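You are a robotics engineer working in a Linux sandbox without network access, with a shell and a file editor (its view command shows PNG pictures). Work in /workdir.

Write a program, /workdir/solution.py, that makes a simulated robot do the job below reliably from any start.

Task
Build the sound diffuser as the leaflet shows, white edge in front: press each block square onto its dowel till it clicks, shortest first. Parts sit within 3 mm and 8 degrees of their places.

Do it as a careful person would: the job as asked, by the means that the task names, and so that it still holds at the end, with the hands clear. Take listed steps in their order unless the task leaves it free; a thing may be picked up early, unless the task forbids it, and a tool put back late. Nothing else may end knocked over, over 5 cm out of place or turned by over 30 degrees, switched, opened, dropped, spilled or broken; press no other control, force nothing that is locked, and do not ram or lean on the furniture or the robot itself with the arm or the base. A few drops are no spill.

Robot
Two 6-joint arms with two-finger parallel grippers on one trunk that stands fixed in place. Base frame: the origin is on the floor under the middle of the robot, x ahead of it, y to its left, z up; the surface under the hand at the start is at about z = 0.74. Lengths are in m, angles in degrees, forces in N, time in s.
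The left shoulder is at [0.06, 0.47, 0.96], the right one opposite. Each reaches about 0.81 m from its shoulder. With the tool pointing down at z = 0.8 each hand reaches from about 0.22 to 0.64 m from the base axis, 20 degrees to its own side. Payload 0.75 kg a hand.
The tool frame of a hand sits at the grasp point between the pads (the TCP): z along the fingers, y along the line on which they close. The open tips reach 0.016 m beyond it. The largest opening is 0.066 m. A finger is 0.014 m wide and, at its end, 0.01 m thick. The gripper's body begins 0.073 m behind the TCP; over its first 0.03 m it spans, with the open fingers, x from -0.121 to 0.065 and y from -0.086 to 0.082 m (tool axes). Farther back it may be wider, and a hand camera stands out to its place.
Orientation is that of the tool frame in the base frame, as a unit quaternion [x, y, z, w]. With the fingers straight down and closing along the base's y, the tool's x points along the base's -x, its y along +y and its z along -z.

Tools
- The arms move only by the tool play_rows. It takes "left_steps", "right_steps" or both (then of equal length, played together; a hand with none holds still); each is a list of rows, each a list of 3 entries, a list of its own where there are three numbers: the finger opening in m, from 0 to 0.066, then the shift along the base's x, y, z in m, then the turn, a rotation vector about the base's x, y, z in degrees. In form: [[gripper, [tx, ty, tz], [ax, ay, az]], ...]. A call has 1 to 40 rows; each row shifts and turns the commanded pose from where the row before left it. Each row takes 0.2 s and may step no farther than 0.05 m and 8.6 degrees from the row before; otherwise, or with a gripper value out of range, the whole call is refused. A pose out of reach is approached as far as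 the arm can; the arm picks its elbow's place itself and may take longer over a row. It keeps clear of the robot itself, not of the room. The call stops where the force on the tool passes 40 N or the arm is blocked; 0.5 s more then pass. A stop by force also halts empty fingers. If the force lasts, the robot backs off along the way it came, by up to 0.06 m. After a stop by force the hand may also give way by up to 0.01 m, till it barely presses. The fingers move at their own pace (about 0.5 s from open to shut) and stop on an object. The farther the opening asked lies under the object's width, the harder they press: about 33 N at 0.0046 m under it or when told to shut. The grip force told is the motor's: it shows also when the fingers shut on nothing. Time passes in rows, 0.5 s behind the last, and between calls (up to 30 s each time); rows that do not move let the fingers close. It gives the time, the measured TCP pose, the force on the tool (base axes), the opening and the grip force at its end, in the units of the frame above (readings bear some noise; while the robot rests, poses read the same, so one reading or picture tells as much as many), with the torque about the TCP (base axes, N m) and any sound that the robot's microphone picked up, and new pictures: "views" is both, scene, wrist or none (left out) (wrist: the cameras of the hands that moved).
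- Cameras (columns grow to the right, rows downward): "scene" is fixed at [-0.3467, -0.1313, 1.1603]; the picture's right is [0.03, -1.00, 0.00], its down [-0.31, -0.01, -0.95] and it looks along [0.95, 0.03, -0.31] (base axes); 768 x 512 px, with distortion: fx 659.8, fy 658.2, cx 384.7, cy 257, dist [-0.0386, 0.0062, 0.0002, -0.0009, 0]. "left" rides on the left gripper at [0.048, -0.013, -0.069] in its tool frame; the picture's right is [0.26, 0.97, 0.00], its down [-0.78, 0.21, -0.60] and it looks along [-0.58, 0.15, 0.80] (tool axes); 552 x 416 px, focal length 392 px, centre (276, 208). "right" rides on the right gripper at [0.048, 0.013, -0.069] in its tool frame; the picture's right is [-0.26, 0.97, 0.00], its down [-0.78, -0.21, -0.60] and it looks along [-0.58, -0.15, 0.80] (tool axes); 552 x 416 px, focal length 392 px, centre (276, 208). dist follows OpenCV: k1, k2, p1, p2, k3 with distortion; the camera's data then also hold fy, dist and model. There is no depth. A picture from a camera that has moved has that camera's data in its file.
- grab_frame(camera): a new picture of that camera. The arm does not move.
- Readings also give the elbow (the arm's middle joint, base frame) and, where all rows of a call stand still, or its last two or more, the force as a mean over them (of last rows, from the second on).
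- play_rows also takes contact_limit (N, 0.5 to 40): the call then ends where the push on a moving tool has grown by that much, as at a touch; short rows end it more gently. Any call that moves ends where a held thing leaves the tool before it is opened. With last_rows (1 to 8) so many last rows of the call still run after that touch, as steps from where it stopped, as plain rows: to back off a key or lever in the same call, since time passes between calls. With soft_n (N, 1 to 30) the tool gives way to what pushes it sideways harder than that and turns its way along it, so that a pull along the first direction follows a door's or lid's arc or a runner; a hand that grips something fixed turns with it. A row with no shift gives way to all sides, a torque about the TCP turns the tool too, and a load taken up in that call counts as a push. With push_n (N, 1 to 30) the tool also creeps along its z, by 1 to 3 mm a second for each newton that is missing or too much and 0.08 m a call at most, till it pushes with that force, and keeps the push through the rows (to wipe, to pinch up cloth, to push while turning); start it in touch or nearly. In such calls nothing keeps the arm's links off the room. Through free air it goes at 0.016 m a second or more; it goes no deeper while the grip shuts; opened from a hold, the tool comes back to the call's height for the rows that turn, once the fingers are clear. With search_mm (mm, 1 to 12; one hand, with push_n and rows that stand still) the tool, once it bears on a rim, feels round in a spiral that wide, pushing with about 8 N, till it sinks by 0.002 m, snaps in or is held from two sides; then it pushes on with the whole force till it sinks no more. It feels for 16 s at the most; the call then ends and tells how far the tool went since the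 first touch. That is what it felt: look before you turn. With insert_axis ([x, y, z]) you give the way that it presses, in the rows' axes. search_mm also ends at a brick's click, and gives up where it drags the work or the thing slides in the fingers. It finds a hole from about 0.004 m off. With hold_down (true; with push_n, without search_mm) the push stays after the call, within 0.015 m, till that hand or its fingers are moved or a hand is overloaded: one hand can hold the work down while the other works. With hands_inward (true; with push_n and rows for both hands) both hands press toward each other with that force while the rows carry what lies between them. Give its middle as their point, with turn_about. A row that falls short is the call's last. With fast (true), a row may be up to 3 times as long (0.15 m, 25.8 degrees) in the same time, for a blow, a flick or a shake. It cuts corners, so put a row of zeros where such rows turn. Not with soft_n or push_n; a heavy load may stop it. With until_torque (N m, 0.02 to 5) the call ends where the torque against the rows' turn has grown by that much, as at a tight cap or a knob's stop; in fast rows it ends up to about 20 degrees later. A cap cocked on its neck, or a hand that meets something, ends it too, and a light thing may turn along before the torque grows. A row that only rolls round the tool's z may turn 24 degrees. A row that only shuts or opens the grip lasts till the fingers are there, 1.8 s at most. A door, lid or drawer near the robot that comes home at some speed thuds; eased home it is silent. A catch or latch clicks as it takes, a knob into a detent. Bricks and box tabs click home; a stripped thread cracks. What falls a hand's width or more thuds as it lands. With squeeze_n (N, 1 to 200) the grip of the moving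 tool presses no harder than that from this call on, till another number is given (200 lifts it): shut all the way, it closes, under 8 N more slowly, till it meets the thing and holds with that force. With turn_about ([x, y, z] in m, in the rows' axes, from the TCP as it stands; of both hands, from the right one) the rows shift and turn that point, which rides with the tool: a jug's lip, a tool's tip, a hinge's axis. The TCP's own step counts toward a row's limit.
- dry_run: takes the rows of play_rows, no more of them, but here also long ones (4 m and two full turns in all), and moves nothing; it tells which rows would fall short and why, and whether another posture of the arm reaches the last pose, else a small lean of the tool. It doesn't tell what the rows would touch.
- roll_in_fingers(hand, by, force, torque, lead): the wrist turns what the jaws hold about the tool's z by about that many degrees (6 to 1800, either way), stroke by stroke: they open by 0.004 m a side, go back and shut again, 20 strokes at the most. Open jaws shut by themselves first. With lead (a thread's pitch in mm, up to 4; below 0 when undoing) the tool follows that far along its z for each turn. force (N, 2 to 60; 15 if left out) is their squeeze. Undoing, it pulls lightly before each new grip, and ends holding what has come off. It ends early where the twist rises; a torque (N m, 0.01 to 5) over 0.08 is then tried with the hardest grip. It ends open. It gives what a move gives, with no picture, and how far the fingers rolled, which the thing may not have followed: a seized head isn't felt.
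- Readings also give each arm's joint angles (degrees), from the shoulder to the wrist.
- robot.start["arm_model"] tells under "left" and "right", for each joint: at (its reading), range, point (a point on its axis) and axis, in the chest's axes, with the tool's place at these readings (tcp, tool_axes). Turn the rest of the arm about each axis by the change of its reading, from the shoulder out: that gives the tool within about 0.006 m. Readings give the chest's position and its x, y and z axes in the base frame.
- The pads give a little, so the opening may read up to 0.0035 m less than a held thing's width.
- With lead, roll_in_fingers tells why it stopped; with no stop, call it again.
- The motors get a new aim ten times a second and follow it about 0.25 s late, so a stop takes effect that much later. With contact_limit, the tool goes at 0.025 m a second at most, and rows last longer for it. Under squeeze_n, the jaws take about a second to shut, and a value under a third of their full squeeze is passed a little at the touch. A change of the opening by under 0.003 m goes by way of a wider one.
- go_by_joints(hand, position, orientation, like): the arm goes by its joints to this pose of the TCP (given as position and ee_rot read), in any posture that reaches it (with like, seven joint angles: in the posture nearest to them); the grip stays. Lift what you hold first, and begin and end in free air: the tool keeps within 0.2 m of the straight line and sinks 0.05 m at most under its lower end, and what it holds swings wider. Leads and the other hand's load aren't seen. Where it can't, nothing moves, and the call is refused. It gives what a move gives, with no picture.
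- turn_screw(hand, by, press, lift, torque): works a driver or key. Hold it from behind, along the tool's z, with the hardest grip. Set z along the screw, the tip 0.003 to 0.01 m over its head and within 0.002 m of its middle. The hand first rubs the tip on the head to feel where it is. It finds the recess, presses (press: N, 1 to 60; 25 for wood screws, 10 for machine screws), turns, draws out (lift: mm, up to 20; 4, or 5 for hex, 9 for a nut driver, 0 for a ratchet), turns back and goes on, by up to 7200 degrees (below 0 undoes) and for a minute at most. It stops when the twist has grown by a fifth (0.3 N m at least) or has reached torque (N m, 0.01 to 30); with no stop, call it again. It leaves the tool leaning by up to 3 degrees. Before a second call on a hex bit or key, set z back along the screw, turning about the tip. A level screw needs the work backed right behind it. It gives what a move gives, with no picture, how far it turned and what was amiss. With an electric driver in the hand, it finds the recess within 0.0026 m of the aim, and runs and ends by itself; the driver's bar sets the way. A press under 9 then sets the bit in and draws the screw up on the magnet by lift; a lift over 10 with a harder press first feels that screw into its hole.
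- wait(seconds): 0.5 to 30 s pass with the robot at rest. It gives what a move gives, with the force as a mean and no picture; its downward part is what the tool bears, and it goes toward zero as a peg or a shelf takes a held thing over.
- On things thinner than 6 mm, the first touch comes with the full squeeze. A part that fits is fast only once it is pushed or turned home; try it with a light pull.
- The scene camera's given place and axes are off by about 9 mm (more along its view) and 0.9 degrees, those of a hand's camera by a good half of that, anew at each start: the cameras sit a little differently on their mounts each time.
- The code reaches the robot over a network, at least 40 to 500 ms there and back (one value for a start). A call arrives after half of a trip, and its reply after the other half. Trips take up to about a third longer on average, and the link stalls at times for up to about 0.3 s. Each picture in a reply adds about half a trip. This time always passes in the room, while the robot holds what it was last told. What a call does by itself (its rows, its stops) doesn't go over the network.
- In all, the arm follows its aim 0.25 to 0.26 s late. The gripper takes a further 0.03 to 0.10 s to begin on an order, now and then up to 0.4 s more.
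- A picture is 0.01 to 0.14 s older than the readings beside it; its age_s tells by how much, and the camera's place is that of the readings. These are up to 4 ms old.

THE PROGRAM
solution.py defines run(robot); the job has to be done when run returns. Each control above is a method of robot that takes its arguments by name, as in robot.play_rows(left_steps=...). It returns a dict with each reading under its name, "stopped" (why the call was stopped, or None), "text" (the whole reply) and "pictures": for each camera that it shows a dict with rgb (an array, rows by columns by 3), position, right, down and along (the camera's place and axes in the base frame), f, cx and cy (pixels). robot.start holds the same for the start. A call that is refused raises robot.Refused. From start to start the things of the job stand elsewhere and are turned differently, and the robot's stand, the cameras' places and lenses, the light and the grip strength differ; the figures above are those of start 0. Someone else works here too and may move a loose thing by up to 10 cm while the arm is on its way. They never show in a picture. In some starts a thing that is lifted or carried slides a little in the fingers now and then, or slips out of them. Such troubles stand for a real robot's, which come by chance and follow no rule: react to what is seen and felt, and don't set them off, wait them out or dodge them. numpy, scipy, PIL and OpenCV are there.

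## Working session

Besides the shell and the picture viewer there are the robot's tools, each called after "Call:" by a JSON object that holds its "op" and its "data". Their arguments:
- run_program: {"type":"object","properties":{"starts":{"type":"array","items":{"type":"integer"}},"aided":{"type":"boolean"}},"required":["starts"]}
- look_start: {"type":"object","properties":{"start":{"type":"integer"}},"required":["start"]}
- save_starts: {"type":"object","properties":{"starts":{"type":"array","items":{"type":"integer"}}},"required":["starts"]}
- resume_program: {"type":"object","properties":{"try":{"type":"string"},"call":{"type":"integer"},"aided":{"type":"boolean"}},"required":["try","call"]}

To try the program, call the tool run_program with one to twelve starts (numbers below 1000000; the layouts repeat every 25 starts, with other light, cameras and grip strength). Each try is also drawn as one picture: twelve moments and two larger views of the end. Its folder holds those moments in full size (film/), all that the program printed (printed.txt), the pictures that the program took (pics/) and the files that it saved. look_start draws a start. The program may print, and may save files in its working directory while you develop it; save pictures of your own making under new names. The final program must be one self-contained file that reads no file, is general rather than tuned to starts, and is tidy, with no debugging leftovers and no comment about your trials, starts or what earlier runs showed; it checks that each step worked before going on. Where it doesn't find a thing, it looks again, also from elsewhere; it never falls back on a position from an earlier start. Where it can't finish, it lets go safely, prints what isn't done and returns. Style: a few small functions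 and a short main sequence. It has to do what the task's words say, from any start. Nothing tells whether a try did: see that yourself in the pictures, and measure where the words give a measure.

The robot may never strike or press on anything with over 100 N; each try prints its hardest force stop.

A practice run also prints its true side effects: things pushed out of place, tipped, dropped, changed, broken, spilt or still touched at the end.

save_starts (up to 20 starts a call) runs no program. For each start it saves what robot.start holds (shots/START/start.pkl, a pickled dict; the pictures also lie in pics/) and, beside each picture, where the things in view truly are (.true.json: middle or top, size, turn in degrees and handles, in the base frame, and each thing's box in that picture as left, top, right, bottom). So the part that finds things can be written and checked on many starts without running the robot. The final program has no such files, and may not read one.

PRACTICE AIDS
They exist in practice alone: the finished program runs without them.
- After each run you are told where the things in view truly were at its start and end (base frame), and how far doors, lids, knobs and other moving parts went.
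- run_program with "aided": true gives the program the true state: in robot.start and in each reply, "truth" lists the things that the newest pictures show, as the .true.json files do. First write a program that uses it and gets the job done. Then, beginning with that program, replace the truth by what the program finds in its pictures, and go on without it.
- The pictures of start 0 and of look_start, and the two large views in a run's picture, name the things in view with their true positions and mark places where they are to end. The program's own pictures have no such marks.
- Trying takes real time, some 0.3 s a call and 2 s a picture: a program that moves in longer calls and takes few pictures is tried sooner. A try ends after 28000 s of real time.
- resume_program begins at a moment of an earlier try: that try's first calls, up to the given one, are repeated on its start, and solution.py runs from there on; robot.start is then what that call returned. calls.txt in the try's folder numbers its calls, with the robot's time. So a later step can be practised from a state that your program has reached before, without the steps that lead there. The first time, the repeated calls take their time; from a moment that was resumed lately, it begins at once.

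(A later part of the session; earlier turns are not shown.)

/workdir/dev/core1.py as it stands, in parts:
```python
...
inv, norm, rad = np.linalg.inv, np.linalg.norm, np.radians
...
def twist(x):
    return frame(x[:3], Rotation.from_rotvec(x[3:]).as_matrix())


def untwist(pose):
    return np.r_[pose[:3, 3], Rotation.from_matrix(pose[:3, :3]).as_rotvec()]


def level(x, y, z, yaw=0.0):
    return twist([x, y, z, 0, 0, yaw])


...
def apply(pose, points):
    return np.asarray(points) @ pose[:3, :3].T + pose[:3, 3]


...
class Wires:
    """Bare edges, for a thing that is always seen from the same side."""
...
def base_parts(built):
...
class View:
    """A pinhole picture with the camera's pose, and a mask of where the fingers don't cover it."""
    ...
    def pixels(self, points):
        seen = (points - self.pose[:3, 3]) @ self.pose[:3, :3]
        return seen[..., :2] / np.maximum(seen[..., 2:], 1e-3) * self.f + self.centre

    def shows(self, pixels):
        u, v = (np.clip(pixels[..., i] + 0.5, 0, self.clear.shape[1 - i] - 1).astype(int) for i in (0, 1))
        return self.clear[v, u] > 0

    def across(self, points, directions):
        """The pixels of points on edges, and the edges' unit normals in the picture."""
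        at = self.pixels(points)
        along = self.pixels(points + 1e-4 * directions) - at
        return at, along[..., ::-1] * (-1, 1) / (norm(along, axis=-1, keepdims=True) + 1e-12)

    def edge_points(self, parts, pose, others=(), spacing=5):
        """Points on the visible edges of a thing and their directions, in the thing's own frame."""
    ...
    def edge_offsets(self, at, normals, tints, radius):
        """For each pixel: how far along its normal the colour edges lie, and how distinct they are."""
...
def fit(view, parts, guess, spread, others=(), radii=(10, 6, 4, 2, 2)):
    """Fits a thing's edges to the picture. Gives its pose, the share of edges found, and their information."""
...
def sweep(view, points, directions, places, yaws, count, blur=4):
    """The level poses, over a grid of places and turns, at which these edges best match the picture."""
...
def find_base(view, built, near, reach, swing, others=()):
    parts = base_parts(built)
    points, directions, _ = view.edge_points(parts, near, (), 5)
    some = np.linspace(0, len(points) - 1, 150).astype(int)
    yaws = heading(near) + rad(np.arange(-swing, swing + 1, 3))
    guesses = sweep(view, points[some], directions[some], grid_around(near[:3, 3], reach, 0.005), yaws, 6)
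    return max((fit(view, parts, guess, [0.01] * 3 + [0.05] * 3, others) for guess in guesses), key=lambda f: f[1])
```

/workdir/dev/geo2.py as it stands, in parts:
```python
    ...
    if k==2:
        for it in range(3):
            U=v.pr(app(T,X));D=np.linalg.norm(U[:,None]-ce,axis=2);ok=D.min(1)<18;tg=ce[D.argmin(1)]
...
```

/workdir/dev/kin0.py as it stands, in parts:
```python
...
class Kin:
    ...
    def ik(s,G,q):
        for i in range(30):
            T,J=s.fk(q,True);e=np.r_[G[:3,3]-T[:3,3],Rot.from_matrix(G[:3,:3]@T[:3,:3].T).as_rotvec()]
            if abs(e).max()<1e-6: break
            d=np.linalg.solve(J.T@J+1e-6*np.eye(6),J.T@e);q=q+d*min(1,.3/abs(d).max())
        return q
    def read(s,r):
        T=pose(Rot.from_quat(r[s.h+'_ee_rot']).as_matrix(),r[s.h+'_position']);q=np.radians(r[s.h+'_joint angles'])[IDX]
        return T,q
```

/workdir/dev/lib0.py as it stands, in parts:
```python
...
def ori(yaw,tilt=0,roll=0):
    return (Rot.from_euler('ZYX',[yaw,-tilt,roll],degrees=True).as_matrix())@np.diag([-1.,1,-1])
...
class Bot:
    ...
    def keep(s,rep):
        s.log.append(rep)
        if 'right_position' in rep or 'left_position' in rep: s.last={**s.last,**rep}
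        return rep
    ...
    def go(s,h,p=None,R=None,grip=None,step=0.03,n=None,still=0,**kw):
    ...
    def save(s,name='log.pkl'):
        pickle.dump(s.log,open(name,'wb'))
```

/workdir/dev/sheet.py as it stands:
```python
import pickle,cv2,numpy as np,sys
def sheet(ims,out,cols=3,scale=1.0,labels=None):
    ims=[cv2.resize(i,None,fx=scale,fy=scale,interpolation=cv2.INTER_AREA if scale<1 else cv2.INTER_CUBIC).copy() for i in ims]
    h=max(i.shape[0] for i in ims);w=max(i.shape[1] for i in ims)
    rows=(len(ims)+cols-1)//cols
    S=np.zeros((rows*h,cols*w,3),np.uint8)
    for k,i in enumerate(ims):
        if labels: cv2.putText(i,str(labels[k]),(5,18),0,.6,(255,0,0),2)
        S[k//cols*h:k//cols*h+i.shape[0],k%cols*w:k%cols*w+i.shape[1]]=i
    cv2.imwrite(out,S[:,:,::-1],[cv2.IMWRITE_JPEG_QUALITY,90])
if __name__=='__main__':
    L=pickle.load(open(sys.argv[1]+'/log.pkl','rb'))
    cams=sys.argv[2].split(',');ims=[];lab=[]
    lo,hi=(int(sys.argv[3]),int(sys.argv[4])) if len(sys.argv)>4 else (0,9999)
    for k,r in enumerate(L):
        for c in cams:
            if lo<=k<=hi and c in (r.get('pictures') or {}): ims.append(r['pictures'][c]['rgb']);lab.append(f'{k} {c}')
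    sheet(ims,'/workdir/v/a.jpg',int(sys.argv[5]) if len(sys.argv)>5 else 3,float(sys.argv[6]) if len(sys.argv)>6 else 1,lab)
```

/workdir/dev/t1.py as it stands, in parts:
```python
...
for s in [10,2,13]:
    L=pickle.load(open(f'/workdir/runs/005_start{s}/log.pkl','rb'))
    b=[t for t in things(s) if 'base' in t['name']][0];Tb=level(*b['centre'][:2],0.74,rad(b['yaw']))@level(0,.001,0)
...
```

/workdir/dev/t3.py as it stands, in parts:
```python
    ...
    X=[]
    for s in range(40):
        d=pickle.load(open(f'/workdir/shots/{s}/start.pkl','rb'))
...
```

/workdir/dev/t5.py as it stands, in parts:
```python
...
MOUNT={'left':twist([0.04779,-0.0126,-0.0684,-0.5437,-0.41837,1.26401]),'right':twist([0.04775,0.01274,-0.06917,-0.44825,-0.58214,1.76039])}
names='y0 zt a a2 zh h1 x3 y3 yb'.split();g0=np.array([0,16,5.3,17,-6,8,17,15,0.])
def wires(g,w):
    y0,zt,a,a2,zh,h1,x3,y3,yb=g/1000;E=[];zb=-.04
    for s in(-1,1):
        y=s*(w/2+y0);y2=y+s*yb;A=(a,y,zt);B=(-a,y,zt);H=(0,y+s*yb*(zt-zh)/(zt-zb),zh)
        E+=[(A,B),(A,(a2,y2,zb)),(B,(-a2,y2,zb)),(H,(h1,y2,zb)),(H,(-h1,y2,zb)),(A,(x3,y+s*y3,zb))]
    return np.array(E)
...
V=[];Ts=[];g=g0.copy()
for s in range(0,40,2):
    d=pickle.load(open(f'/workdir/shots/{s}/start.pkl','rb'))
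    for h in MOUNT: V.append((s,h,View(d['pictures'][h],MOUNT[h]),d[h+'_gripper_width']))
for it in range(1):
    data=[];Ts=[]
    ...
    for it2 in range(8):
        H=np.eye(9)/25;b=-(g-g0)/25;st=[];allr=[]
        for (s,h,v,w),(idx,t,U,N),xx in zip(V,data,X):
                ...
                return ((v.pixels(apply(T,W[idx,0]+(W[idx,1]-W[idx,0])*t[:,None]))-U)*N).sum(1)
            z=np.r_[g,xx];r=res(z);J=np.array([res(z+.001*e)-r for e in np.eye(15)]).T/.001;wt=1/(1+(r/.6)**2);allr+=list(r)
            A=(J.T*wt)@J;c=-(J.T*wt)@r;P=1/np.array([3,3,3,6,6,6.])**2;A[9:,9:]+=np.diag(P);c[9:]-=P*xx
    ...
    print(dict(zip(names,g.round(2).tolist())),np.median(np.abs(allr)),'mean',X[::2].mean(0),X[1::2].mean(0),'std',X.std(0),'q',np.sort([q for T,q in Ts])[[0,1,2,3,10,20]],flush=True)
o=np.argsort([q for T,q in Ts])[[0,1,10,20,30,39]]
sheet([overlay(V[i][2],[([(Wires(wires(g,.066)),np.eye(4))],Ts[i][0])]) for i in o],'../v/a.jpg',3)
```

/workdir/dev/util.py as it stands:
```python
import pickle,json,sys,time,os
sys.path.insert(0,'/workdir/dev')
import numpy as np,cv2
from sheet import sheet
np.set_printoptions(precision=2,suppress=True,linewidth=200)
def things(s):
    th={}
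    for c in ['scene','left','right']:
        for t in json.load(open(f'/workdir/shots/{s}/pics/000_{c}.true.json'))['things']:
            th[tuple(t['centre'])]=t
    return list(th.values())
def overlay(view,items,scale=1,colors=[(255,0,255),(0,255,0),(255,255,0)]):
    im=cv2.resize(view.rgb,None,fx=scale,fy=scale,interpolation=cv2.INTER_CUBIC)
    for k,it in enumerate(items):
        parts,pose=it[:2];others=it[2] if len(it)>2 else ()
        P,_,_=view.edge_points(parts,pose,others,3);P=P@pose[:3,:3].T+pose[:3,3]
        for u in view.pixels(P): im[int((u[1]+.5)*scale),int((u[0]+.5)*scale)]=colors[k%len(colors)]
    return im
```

View /workdir/v/a.jpg

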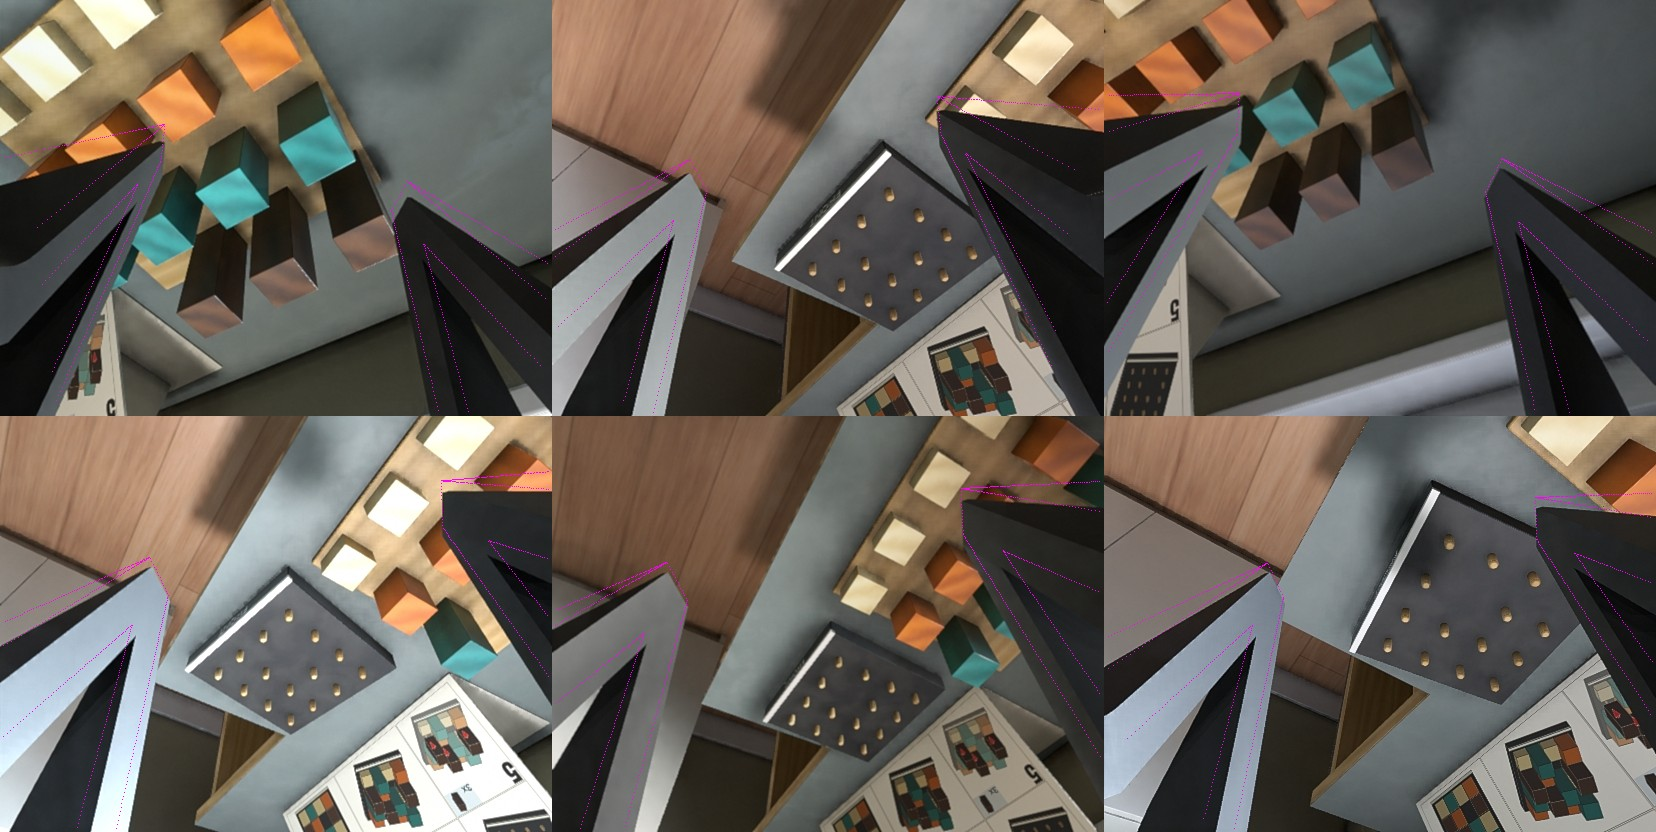

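```bash
cd /workdir/dev; python3 - <<'E'
s=open('t5.py').read()
s=s.replace("names='y0 zt a a2 zh h1 x3 y3 yb'.split();g0=np.array([0,16,5.3,17,-6,8,17,15,0.])","names='y0 zt a a2 zh h1 x3 y3 yb x0 xs sk dz'.split();g0=np.array([0,17,5.3,18,-4,9,18,18,0.,0,0,0,0]);NG=13")
s=s.replace("y0,zt,a,a2,zh,h1,x3,y3,yb=g/1000","y0,zt,a,a2,zh,h1,x3,y3,yb,x0,xs,sk,dz=g/1000")
s=s.replace("E+=[(A,B),(A,(a2,y2,zb)),(B,(-a2,y2,zb)),(H,(h1,y2,zb)),(H,(-h1,y2,zb)),(A,(x3,y+s*y3,zb))]","e=np.array([(A,B),(A,(a2,y2,zb)),(B,(-a2,y2,zb)),(H,(h1,y2,zb)),(H,(-h1,y2,zb)),(A,(x3,y+s*y3,zb))]);e[...,0]+=x0+s*xs+sk*(zt-e[...,2])/.056;e[...,2]+=s*dz;E+=list(e)")
s=s.replace("np.eye(9)","np.eye(NG)").replace("[:9","[:NG").replace(",:9]",",:NG]").replace("[9:","[NG:").replace(",9:]",",NG:]").replace("np.eye(15)","np.eye(NG+6)").replace("for it in range(1)","for it in range(3)").replace("range(0,40,2)","range(40)").replace("[[0,1,10,20,30,39]]","[[0,1,2,20,40,79]]")
open('t5.py','w').write(s)
E
time timeout 550 python3 t5.py
```

```text
{'y0': -10.53, 'zt': -11.35, 'a': 3.55, 'a2': 11.41, 'zh': -23.4, 'h1': 4.68, 'x3': 11.7, 'y3': 14.27, 'yb': 3.36, 'x0': 17.83, 'xs': -0.1, 'sk': -5.07, 'dz': 0.28} 0.24290053497855185 mean [-4.43 -1.45 -0.25  0.68  1.26  3.81] [ 3.76 -1.3   0.01  2.31 -0.01 -2.16] std [4.74 2.02 3.78 5.23 4.92 6.1 ] q [0.32 0.44 0.46 0.46 0.49 0.51]
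{'y0': -4.39, 'zt': 5.39, 'a': 4.51, 'a2': 16.53, 'zh': -10.23, 'h1': 8.2, 'x3': 16.73, 'y3': 21.81, 'yb': 4.36, 'x0': 9.77, 'xs': -0.09, 'sk': -3.99, 'dz': 0.28} 0.22263424392804332 mean [-2.54 -0.27 -0.71  1.6   2.71  3.28] [ 1.88 -0.22 -0.76  1.99 -2.45 -1.57] std [3.64 2.55 5.19 5.4  5.7  5.65] q [0.76 0.77 0.78 0.78 0.8  0.82]
{'y0': -5.66, 'zt': 1.8, 'a': 4.29, 'a2': 15.3, 'zh': -13.25, 'h1': 7.32, 'x3': 15.57, 'y3': 19.33, 'yb': 3.75, 'x0': 11.43, 'xs': -0.07, 'sk': -3.55, 'dz': 0.24} 0.232718631672024 mean [-2.99 -0.58 -0.5   1.51  2.74  3.64] [ 2.43 -0.53 -0.59  1.49 -3.42 -2.04] std [3.84 2.4  4.95 5.38 5.95 5.84] q [0.79 0.79 0.81 0.81 0.82 0.84]
real	3m16.308s
user	2m42.087s
sys	0m16.638s
```

View /workdir/v/a.jpg

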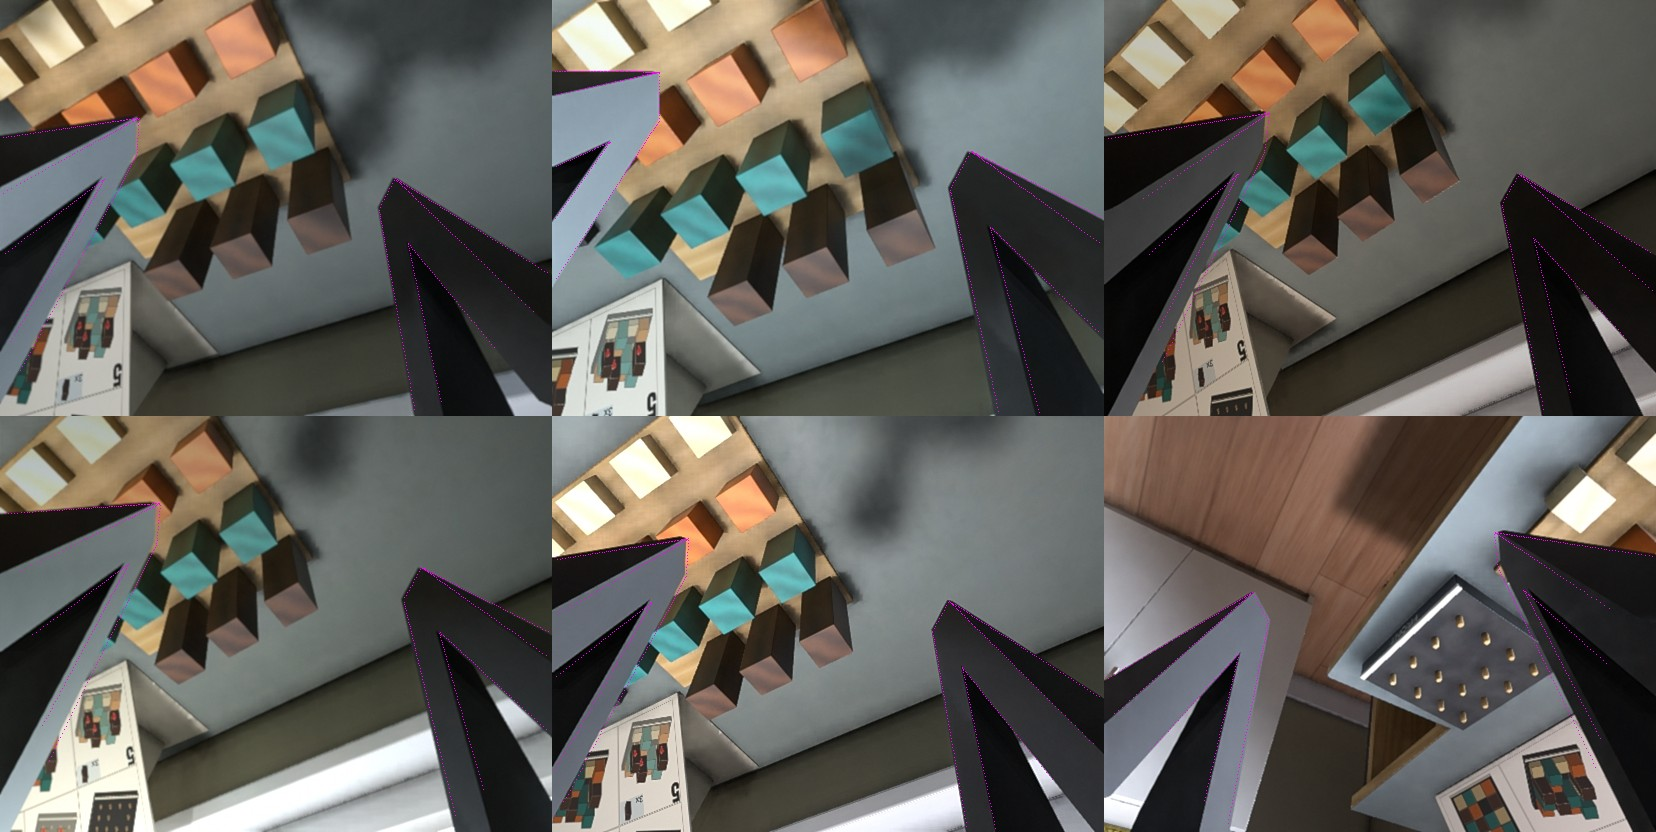

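```bash
cd /workdir; cat > solution.py <<'E'
import sys,os
sys.path.insert(0,'/workdir/dev')
from lib0 import *
def run(robot):
    b=Bot(robot)
    b.go('left',np.array([0.3,0.42,0.88]),ori(0,-10),still=2)
    for w in[.066,.052,.038,.02,.008,.03,.066]:
        rows=[[w,[0,0,0],[0,0,0]]]*4
        b.keep(robot.play_rows(left_steps=rows,right_steps=rows,views='wrist'))
    b.save()
E
```

```text
(no output)
```

Call:
{"op": "run_program", "data": {"starts": [3,4], "aided": true}}

```text
start 3: the program ran to its end; ended at 15 s after 8 calls; force stops 0; side effects: none; picture: runs/006_start3/film.png
truly, at the start (base frame, m): diffuser base middle [0.588, -0.136, 0.761], turned -51.0 degrees; low block middle [0.35, 0.149, 0.774], turned -46.0 degrees; short block middle [0.301, 0.101, 0.761], turned -46.0 degrees; tall block middle [0.4, 0.197, 0.786], turned -46.0 degrees; short block middle [0.349, 0.051, 0.761], turned -46.0 degrees; long block middle [0.449, 0.245, 0.799], turned -46.0 degrees; low block middle [0.398, 0.099, 0.774], turned -46.0 degrees; long block middle [0.497, 0.195, 0.799], turned -46.0 degrees; short block middle [0.397, 0.002, 0.761], turned -46.0 degrees; tall block middle [0.448, 0.147, 0.786], turned -46.0 degrees; long block middle [0.546, 0.146, 0.799], turned -46.0 degrees; tall block middle [0.496, 0.098, 0.786], turned -46.0 degrees; tall block middle [0.544, 0.048, 0.786], turned -46.0 degrees; low block middle [0.447, 0.05, 0.774], turned -46.0 degrees; short block middle [0.445, -0.048, 0.761], turned -46.0 degrees; low block middle [0.495, 0.0, 0.774], turned -46.0 degrees
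truly, at the end (base frame, m): diffuser base middle [0.588, -0.136, 0.761], turned -51.0 degrees; low block middle [0.35, 0.149, 0.774], turned -46.0 degrees; short block middle [0.301, 0.101, 0.761], turned -46.0 degrees; tall block middle [0.4, 0.197, 0.786], turned -46.0 degrees; short block middle [0.349, 0.051, 0.761], turned -46.0 degrees; long block middle [0.449, 0.245, 0.799], turned -46.0 degrees; low block middle [0.398, 0.099, 0.774], turned -46.0 degrees; long block middle [0.497, 0.195, 0.799], turned -46.0 degrees; short block middle [0.397, 0.002, 0.761], turned -46.0 degrees; tall block middle [0.448, 0.147, 0.786], turned -46.0 degrees; long block middle [0.546, 0.146, 0.799], turned -46.0 degrees; tall block middle [0.496, 0.098, 0.786], turned -46.0 degrees; tall block middle [0.544, 0.048, 0.786], turned -46.0 degrees; low block middle [0.447, 0.05, 0.774], turned -46.0 degrees; short block middle [0.445, -0.048, 0.761], turned -46.0 degrees; low block middle [0.495, 0.0, 0.774], turned -46.0 degrees

start 4: the program ran to its end; ended at 18 s after 8 calls; force stops 0; side effects: none; picture: runs/006_start4/film.png
truly, at the start (base frame, m): diffuser base middle [0.6, -0.128, 0.761], turned -46.0 degrees; low block middle [0.337, 0.13, 0.774], turned -45.0 degrees; short block middle [0.289, 0.081, 0.761], turned -45.0 degrees; tall block middle [0.386, 0.179, 0.786], turned -45.0 degrees; short block middle [0.337, 0.033, 0.761], turned -45.0 degrees; long block middle [0.435, 0.228, 0.799], turned -45.0 degrees; low block middle [0.386, 0.081, 0.774], turned -45.0 degrees; long block middle [0.484, 0.179, 0.799], turned -45.0 degrees; short block middle [0.386, -0.016, 0.761], turned -45.0 degrees; tall block middle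 [0.435, 0.13, 0.786], turned -45.0 degrees; long block middle [0.532, 0.13, 0.799], turned -45.0 degrees; tall block middle [0.484, 0.081, 0.786], turned -45.0 degrees; tall block middle [0.532, 0.033, 0.786], turned -45.0 degrees; low block middle [0.435, 0.033, 0.774], turned -45.0 degrees; short block middle [0.435, -0.065, 0.761], turned -45.0 degrees; low block middle [0.484, -0.016, 0.774], turned -45.0 degrees
truly, at the end (base frame, m): diffuser base middle [0.6, -0.128, 0.761], turned -46.0 degrees; low block middle [0.337, 0.13, 0.774], turned -45.0 degrees; short block middle [0.289, 0.081, 0.761], turned -45.0 degrees; tall block middle [0.386, 0.179, 0.786], turned -45.0 degrees; short block middle [0.337, 0.033, 0.761], turned -45.0 degrees; long block middle [0.435, 0.228, 0.799], turned -45.0 degrees; low block middle [0.386, 0.081, 0.774], turned -45.0 degrees; long block middle [0.484, 0.179, 0.799], turned -45.0 degrees; short block middle [0.386, -0.016, 0.761], turned -45.0 degrees; tall block middle [0.435, 0.13, 0.786], turned -45.0 degrees; long block middle [0.532, 0.13, 0.799], turned -45.0 degrees; tall block middle [0.484, 0.081, 0.786], turned -45.0 degrees; tall block middle [0.532, 0.033, 0.786], turned -45.0 degrees; low block middle [0.435, 0.033, 0.774], turned -45.0 degrees; short block middle [0.435, -0.065, 0.761], turned -45.0 degrees; low block middle [0.484, -0.016, 0.774], turned -45.0 degrees
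```

```bash
cd /workdir/dev; cat > t7.py <<'E'
from util import *
from core1 import *
MOUNT={'left':twist([0.04779,-0.0126,-0.0684,-0.5437,-0.41837,1.26401]),'right':twist([0.04775,0.01274,-0.06917,-0.44825,-0.58214,1.76039])}
names='y0 zt a a2 zh h1 x3 y3 yb x0 xs sk dz'.split();g0=np.array([-0.5,16,5.2,20.5,-2,11,20.8,27,5.4,3,0,-4.6,0]);NG=13
def wires(g,w):
    y0,zt,a,a2,zh,h1,x3,y3,yb,x0,xs,sk,dz=g/1000;E=[];zb=-.04
    for s in(-1,1):
        y=s*(w/2+y0);y2=y+s*yb;A=(a,y,zt);B=(-a,y,zt);H=(0,y+s*yb*(zt-zh)/(zt-zb),zh)
        e=np.array([(A,B),(A,(a2,y2,zb)),(B,(-a2,y2,zb)),(H,(h1,y2,zb)),(H,(-h1,y2,zb)),(A,(x3,y+s*y3,zb))]);e[...,0]+=x0+s*xs+sk*(zt-e[...,2])/.056;e[...,2]+=s*dz;E+=list(e)
    return np.array(E)
def find(v,W):
    parts=[(Wires(W),np.eye(4))];P,D,_=v.edge_points(parts,np.eye(4),(),8)
    m=np.arange(-.011,.0111,.001);G=np.array(np.meshgrid(m,m,m)).reshape(3,-1).T
    T=sweep(v,P,D,G,[0.],1,3)[0]
    return fit(v,parts,T,[.003]*3+[.006]*3,radii=(6,4,2,2))
if __name__=='__main__':
  G=[];g=g0.copy()
  for s in range(0,40,2):
    d=pickle.load(open(f'/workdir/shots/{s}/start.pkl','rb'))
    for h in MOUNT: G.append((h,[(View(d['pictures'][h],MOUNT[h]),.066)]))
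  for s in(3,4):
    L=pickle.load(open(f'/workdir/runs/006_start{s}/log.pkl','rb'))
    for h in MOUNT:
        G.append((h,[(View(r['pictures'][h],MOUNT[h]),r[h+'_gripper_width']) for r in L[2:]]));print([w for v,w in G[-1][1]])
  X=np.array([untwist(inv(MOUNT[h])@find(V[0][0],wires(g,.066))[0]@MOUNT[h])*1000 for h,V in G])
  for rr in[8,6,4,2,2]:
    data=[]
    for (h,V),xx in zip(G,X):
        T=MOUNT[h]@twist(xx/1000)@inv(MOUNT[h]);dd=[]
        for v,w in V:
            W=wires(g,w)
            idx=np.repeat(np.arange(12),30);t=np.tile((np.arange(30)+.5)/30,12);D=W[idx,1]-W[idx,0];P=W[idx,0]+D*t[:,None]
            U,N=v.across(apply(T,P),D@T[:3,:3].T);off,st=v.edge_offsets(U,N,np.zeros((len(U),3)),rr)
            j=(st*np.exp(-.5*(off/rr)**2)).argmax(1);i=np.arange(len(U));ok=v.shows(U)&(st[i,j]>.4)
            dd.append((idx[ok],t[ok],(U+N*off[i,j][:,None])[ok],N[ok]))
        data.append(dd)
    for it2 in range(6):
        H=np.eye(NG)/25;b=-(g-g0)/25;st=[];allr=[]
        for (h,V),dd,xx in zip(G,data,X):
            def res(z):
                T=MOUNT[h]@twist(z[NG:]/1000)@inv(MOUNT[h]);r=[]
                for (v,w),(idx,t,U,N) in zip(V,dd):
                    W=wires(z[:NG],w);r.append(((v.pixels(apply(T,W[idx,0]+(W[idx,1]-W[idx,0])*t[:,None]))-U)*N).sum(1))
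                return np.concatenate(r)
            z=np.r_[g,xx];r=res(z);J=np.array([res(z+.001*e)-r for e in np.eye(NG+6)]).T/.001;wt=.3/(1+(r/(rr*.3))**2);allr.append(np.median(abs(r)))
            A=(J.T*wt)@J;c=-(J.T*wt)@r;P=1/np.array([3,3,5,6,6,6.])**2;A[NG:,NG:]+=np.diag(P);c[NG:]-=P*xx
            Ai=inv(A[NG:,NG:]);H+=A[:NG,:NG]-A[:NG,NG:]@Ai@A[NG:,:NG];b+=c[:NG]-A[:NG,NG:]@Ai@c[NG:];st.append((Ai,A[NG:,:NG],c[NG:]))
        dg=np.linalg.solve(H,b);g=g+dg;X=X+np.array([Ai@(c-B@dg) for Ai,B,c in st])
  print(dict(zip(names,g.round(2).tolist())),np.median(allr),np.round(allr[-4:],2),'mean',X[::2].mean(0),X[1::2].mean(0),'std',X.std(0),flush=True)
  print(wires(g,0)[6:]*1000);print(X[-4:]);print(np.sort(X[:,2]))
  h,V=G[-1];T=MOUNT[h]@twist(X[-1]/1000)@inv(MOUNT[h])
  sheet([overlay(v,[([(Wires(wires(g,w)),np.eye(4))],T)]) for v,w in V[2:5]],'../v/a.jpg',3)
E
time timeout 550 python3 t7.py
```

```text
[0.0661, 0.052, 0.0379, 0.02, 0.0078, 0.0301, 0.066]
[0.0659, 0.052, 0.0379, 0.0199, 0.0079, 0.0295, 0.066]
[0.0659, 0.0522, 0.0383, 0.02, 0.0078, 0.0298, 0.0656]
[0.066, 0.0522, 0.0378, 0.0201, 0.0081, 0.03, 0.0664]
{'y0': 0.02, 'zt': 17.57, 'a': 5.21, 'a2': 20.75, 'zh': -0.31, 'h1': 11.07, 'x3': 20.98, 'y3': 27.72, 'yb': 5.78, 'x0': 3.59, 'xs': -0.03, 'sk': -4.42, 'dz': 0.16} 0.2633343438345203 [0.28 0.39 0.46 0.4 ] mean [-0.88 -0.22 -0.68  0.33  0.04  1.35] [ 1.17 -0.26 -0.08  0.02 -1.84 -0.73] std [3.19 3.07 5.16 3.55 4.14 5.38]
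[[[  8.77   0.02  17.73]
  [ -1.65   0.02  17.73]]

 [[  8.77   0.02  17.73]
  [ 19.77   5.8  -39.84]]

 [[ -1.65   0.02  17.73]
  [-21.73   5.8  -39.84]]

 [[  2.15   1.81  -0.16]
  [ 10.08   5.8  -39.84]]

 [[  2.15   1.81  -0.16]
  [-12.05   5.8  -39.84]]

 [[  8.77   0.02  17.73]
  [ 20.    27.74 -39.84]]]
[[ 2.18  3.69 -2.06  2.   -3.4  11.23]
 [ 2.22  2.9  -3.86 -1.66 -5.1   5.67]
 [-1.81 -1.04  5.06  2.86  4.49 -1.04]
 [ 3.96 -1.01  3.27  0.25 -9.99  0.43]]
[-12.12  -9.14  -8.99  -7.59  -7.37  -6.72  -6.71  -6.21  -5.67  -5.07  -4.7   -4.05  -3.86  -3.65  -3.31  -3.01  -2.06  -0.99  -0.77  -0.51  -0.27   0.89   0.93   0.95   1.22   1.47   1.91   2.24
   2.54   2.71   2.75   2.86   2.87   2.95   3.     3.27   3.73   5.06   5.22   6.08   6.6    7.33   9.4   10.24]
real	0m53.217s
user	0m43.386s
sys	0m9.313s
```

View /workdir/v/a.jpg

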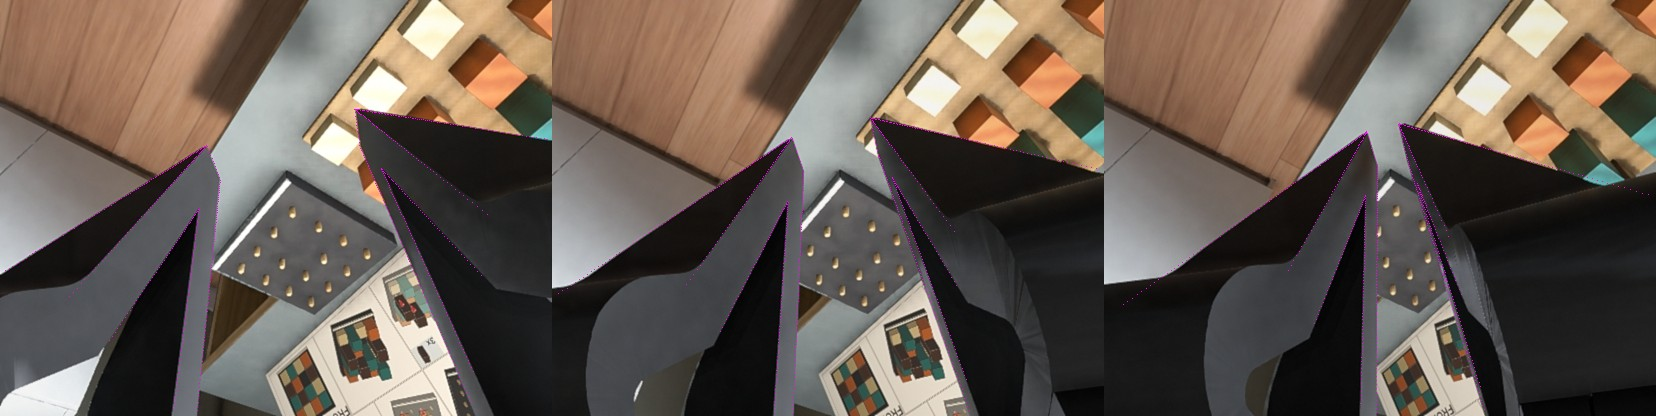

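```bash
cd /workdir/dev; cat >> core1.py <<'E'


FINGER = np.array([(8.8, 0, 17.5), (-1.6, 0, 17.5), (19.8, 5.8, -40), (-21.7, 5.8, -40), (20, 27.7, -40),
                   (2.2, 1.8, -0.3), (10.1, 5.8, -40), (-12.1, 5.8, -40)]) / 1000
FINGER_EDGES = [(0, 1), (0, 2), (1, 3), (0, 4), (5, 6), (5, 7)]


def fingers(opening):
    return [(FINGER + (0, opening / 2, 0)) * (1, side, 1) for side in (-1, 1)]


def find_mount(picture, nominal, opening):
    """The hand camera's pose in the tool frame, from where the fingers show in its picture."""
    view = View(picture, nominal)
    parts = [(Wires([finger[list(edge)] for finger in fingers(opening) for edge in FINGER_EDGES]), np.eye(4))]
    points, directions, _ = view.edge_points(parts, np.eye(4), (), 10)
    marks = np.arange(-0.009, 0.0091, 0.001)
    shifts = np.array(np.meshgrid(marks, marks, 2 * marks)).reshape(3, -1).T @ nominal[:3, :3].T
    guess = sweep(view, points, directions, shifts, [0.0], 1, 3)[0]
    pose, quality, _ = fit(view, parts, guess, [0.003] * 3 + [0.005] * 3, radii=(6, 4, 2, 2))
    return inv(pose) @ nominal, quality


def mask_fingers(view, tool, opening):
    for finger in fingers(opening):
        tip, back = finger[[0, 1, 0]], finger[[2, 3, 4]]
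        corners = view.pixels(apply(tool, np.vstack([tip, tip + 1.3 * (back - tip)])))
        hull = cv2.convexHull(np.int32(np.clip(corners, -5000, 5000)))
        cv2.fillConvexPoly(view.clear, hull, 0)
        cv2.polylines(view.clear, [hull], True, 0, 7)
E
cat > t8.py <<'E'
from util import *
from core1 import *
from kin0 import Kin
out={};ims=[]
for s in [10,2,13]:
    L=pickle.load(open(f'/workdir/runs/005_start{s}/log.pkl','rb'))
    b=[t for t in things(s) if 'base' in t['name']][0];Tb=level(*b['centre'][:2],0.74,rad(b['yaw']))@level(0,.001,0)
    for h in['right','left']:
        K=Kin(L[0],h);T,q=K.read(L[0]);nom=inv(T)@View(L[0]['pictures'][h]).pose
        M,qq=find_mount(L[0]['pictures'][h],nom,.066);print(s,h,untwist(inv(nom)@M)*1000,qq);qs=[]
        for k,r in enumerate(L):
            p=(r.get('pictures') or {}).get(h)
            if p is None: continue
            tool=View(p).pose@inv(nom);v=View(p,tool@M);mask_fingers(v,tool,.066)
            if len(v.edge_points(base_parts({}),Tb)[0])<100: continue
            T,q,info=find_base(v,{},Tb,0.05,12);qs.append(q)
            out[s,k,h]=(inv(tool)@T,q,info,Tb,K.ik(tool,K.read(r)[1]),K)
            if q<.75 and h=='right': ims.append(overlay(v,[(base_parts({}),T)]))
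        print(np.array(qs))
pickle.dump(out,open('/workdir/dev/t8.pkl','wb'))
sheet(ims[:6],'../v/a.jpg',3)
E
time python3 t8.py
```

```text
10 right [ 0.87  5.39 -2.95  1.3   0.69 -2.61] 0.90751433
[0.93 0.9  0.88 0.84 0.96 0.86 0.93 0.94 0.95 0.89 0.84 0.85 0.82 0.79 0.81 0.82 0.79 0.79 0.79 0.78 0.79 0.84 0.8  0.87 0.72]
10 left [-3.84  0.39  5.3  -0.57 -2.08 -8.59] 0.8086057
[0.85 0.82 0.8  0.72 0.72 0.83 0.79 0.79 0.77 0.67 0.7  0.74]
2 right [ 2.21  2.88 -2.6   4.77 -5.91  7.31] 0.87077206
[0.89 0.84 0.76 0.81 0.81 0.71 0.92 0.81 0.8  0.83 0.75 0.77 0.69 0.92 0.93 0.76 0.9  0.91 0.85 0.89 0.85 0.76 0.86 0.87 0.89]
2 left [ 5.36 -0.12  4.72 -4.03 10.4   4.24] 0.8218829
[0.65 0.64 0.74 0.61 0.63 0.67 0.77 0.73 0.65 0.75 0.79 0.74]
13 right [ 4.77 -0.88 -3.49  0.6  -2.34  6.81] 0.8505109
[0.88 0.81 0.79 0.62 0.82 0.81 0.9  0.82 0.79 0.73 0.89 0.91 0.95 0.69 0.74 0.94 0.57 0.56 0.75 0.78 0.76 0.68 0.55 0.56 0.82]
13 left [ 5.17  1.33  9.36 11.92  2.62  7.07] 0.8224099
[0.72 0.74 0.77 0.89 0.91 0.86 0.75 0.74 0.8  0.81 0.85 0.87]
real	1m8.654s
user	1m6.015s
sys	0m1.615s
```

View /workdir/v/a.jpg

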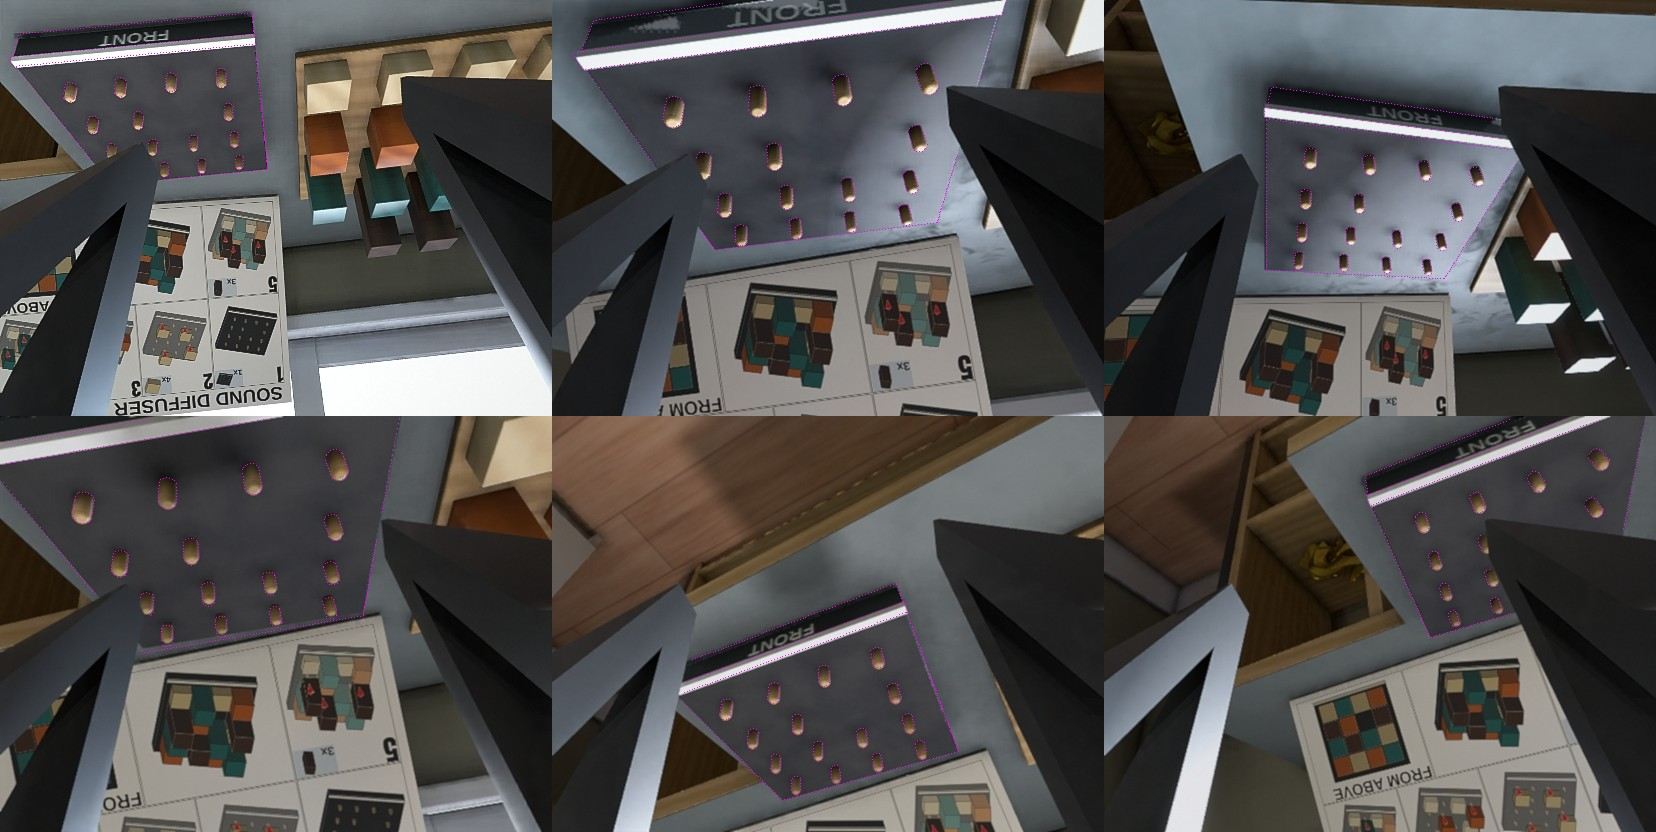

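```bash
cd /workdir/dev; cat > t9.py <<'E'
from util import *
from core1 import *
out=pickle.load(open('t8.pkl','rb'))
def grav(K,q):
    T,J=K.fk(q,True);ax=J[3:].T
    a=q[1];b=q[1]+q[2]
    hand=np.cross(-T[:3,2]*-1,[0,0,-1.])
    return np.array([0,(2.2*np.sin(a+.42)+1.3*np.cos(b-.13))/2.5+.25*hand@ax[1],np.cos(b-.13)+.4*hand@ax[2],hand@ax[3],hand@ax[4],0])
for mode in['tool','off','off+tool','off+flex+tool']:
 print(mode)
 for s in[10,2,13]:
  for h in['right','left']:
    O=[v for (ss,k,hh),v in out.items() if ss==s and hh==h and v[1]>.66];K=O[0][5];Tb=O[0][3]
    sig=np.r_[np.full(6,.03 if 'off' in mode else 1e-6),np.full(6,.02 if 'flex' in mode else 1e-6),np.array([.001]*3+[.005]*3)*(30 if mode=='tool' else 1 if 'tool' in mode else 1e-4),.0005,.0005,.0005,.005]
    G=[grav(K,o[4]) for o in O]
    def errs(x):
        x=x*sig;B=Tb@level(*x[18:22])
        return np.array([untwist(inv(B)@K.fk(o[4]+x[:6]+x[6:12]*g)@twist(x[12:18])@o[0]) for o,g in zip(O,G)])
    o=least_squares(lambda x:np.r_[(errs(x)/([.0005]*3+[.003]*3)).ravel(),x],np.zeros(22),loss='soft_l1')
    E=errs(o.x);x=o.x*sig
    print(' ',s,h,len(O),'res mm',np.median(abs(E[:,:3]),0)*1483,'deg',np.degrees(np.median(abs(E[:,3:]),0))*1.483,'off',np.degrees(x[:6]),'flex',np.degrees(x[7:11]),'tool',x[12:15]*1000,np.degrees(x[15:18]))
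E
time python3 t9.py
```

```text
tool
  10 right 25 res mm [2.42 0.87 1.31] deg [0.31 0.22 0.3 ] off [-0. -0. -0. -0.  0. -0.] flex [-0. -0.  0.  0.] tool [0.17 3.23 0.26] [ 0.96  0.61 -3.32]
  10 left 12 res mm [ 2.59 11.06  5.97] deg [0.57 0.77 1.57] off [ 0.  0.  0.  0. -0.  0.] flex [ 0. -0.  0.  0.] tool [-0.57  6.66 -3.4 ] [ 3.37  0.92 -1.55]
  2 right 25 res mm [2.16 0.8  1.63] deg [0.33 0.16 0.43] off [-0.  0.  0. -0.  0.  0.] flex [ 0. -0. -0.  0.] tool [0.89 2.6  1.52] [ 0.57  0.87 -2.42]
  2 left 7 res mm [2.96 1.43 3.53] deg [0.75 0.96 0.32] off [-0.  0.  0. -0.  0.  0.] flex [ 0.  0. -0.  0.] tool [-2.74 -7.   -0.98] [-3.92  1.54 -2.06]
  13 right 20 res mm [2.57 2.22 1.08] deg [0.58 0.39 0.55] off [ 0. -0. -0.  0. -0.  0.] flex [-0.  0.  0. -0.] tool [-1.23 -5.89 -1.37] [-1.58 -0.94 -2.96]
  13 left 12 res mm [1.08 0.63 2.69] deg [0.05 0.39 0.2 ] off [-0. -0. -0. -0. -0.  0.] flex [-0. -0.  0. -0.] tool [-1.72 -1.66 -2.53] [-0.5   0.13 -2.13]
off
  10 right 25 res mm [0.46 1.13 0.77] deg [0.08 0.36 0.07] off [ 0.47  0.1  -0.29 -1.25  0.22 -2.93] flex [-0.  0.  0. -0.] tool [ 0. -0. -0.] [ 0.  0. -0.]
  10 left 12 res mm [0.95 0.67 0.59] deg [0.18 0.24 0.08] off [-1.65 -0.3   0.22  4.1   0.63 -0.03] flex [ 0. -0.  0. -0.] tool [-0. -0. -0.] [-0.  0. -0.]
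  2 right 25 res mm [0.32 0.39 0.65] deg [0.19 0.3  0.15] off [ 0.3   0.07 -0.29 -1.02  1.17 -2.28] flex [-0. -0.  0.  0.] tool [ 0.  0. -0.] [-0.  0. -0.]
  2 left 7 res mm [0.54 0.64 0.67] deg [0.02 0.17 0.1 ] off [ 0.83  1.96 -3.63 -3.45  3.98  0.86] flex [-0. -0.  0. -0.] tool [-0. -0. -0.] [ 0.  0. -0.]
  13 right 20 res mm [0.49 1.18 0.51] deg [0.24 0.16 0.14] off [-0.53 -0.34 -0.25  1.93 -0.21 -3.18] flex [-0.  0.  0. -0.] tool [0. 0. 0.] [-0. -0. -0.]
  13 left 12 res mm [0.94 0.39 1.63] deg [0.13 0.21 0.11] off [ 0.31  0.21  0.03 -0.6  -0.5   2.35] flex [-0. -0.  0. -0.] tool [ 0. -0. -0.] [ 0.  0. -0.]
off+tool
  10 right 25 res mm [0.22 0.55 0.62] deg [0.18 0.15 0.06] off [ 0.44 -0.22 -0.11 -1.14  0.08 -2.81] flex [-0.  0.  0. -0.] tool [-0.29  0.56  0.71] [ 0.07  0.38 -0.04]
  10 left 12 res mm [0.38 0.2  0.61] deg [0.08 0.11 0.08] off [-1.67 -0.13  0.41  4.31  0.23 -0.12] flex [ 0.  0.  0. -0.] tool [-1.4  -0.11 -4.17] [-0.26  0.17  0.  ]
  2 right 25 res mm [0.34 0.4  0.6 ] deg [0.16 0.26 0.12] off [ 0.31  0.03 -0.25 -1.13  1.13 -2.26] flex [-0. -0.  0.  0.] tool [ 0.55 -0.16  0.01] [-0.2   0.06 -0.04]
  2 left 7 res mm [1.2  0.72 0.99] deg [0.05 0.15 0.07] off [ 0.79  1.84 -3.36 -3.55  3.76  0.8 ] flex [0. 0. 0. 0.] tool [-0.67 -0.54 -0.42] [ 0.12  0.1  -0.02]
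  13 right 20 res mm [0.42 1.09 0.69] deg [0.23 0.17 0.14] off [-0.57 -0.33 -0.17  1.93 -0.25 -3.12] flex [-0.  0.  0.  0.] tool [0.54 0.46 0.86] [ 0.   -0.05 -0.04]
  13 left 12 res mm [0.79 0.17 1.16] deg [0.12 0.22 0.15] off [ 0.42  0.04  0.14 -0.7  -0.72  2.4 ] flex [-0. -0.  0. -0.] tool [-0.21  0.81 -2.68] [ 0.21  0.31 -0.04]
off+flex+tool
  10 right 25 res mm [0.21 0.53 0.57] deg [0.17 0.15 0.06] off [ 0.52  0.12 -0.14 -1.23  0.03 -2.72] flex [-0.33  0.3   0.22 -0.22] tool [-0.24  0.56  0.22] [ 0.01  0.29 -0.04]
  10 left 12 res mm [0.47 0.34 0.31] deg [0.09 0.14 0.07] off [-1.54  0.34  0.39  4.19  0.2   0.04] flex [-0.12  0.07  0.58 -0.63] tool [-1.53  0.1  -7.87] [-0.12 -0.02 -0.  ]
  2 right 25 res mm [0.31 0.38 0.41] deg [0.17 0.21 0.13] off [ 0.31  0.07 -0.47 -1.09  1.28 -2.22] flex [ 0.04 -0.2   0.69  0.1 ] tool [ 0.36 -0.08  0.38] [-0.17  0.02 -0.04]
  2 left 7 res mm [1.51 0.72 0.71] deg [0.04 0.17 0.07] off [ 0.79  1.92 -3.44 -3.53  3.84  0.82] flex [-0.06 -0.35  0.35  0.23] tool [-0.63 -0.69 -0.04] [ 0.1   0.07 -0.02]
  13 right 20 res mm [0.27 0.87 0.39] deg [0.2  0.15 0.14] off [-0.53  0.68 -0.45  1.89 -0.25 -3.09] flex [-0.85  0.85  0.57 -0.24] tool [0.38 0.36 0.57] [-0.05 -0.17 -0.04]
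  13 left 12 res mm [0.65 0.18 0.98] deg [0.12 0.18 0.15] off [ 0.58  0.18 -0.09 -0.75 -0.52  2.71] flex [ 0.13 -0.53  0.53 -0.7 ] tool [ 0.05  1.01 -4.27] [ 0.21  0.15 -0.04]
real	0m34.556s
user	0m34.608s
sys	0m0.064s
```

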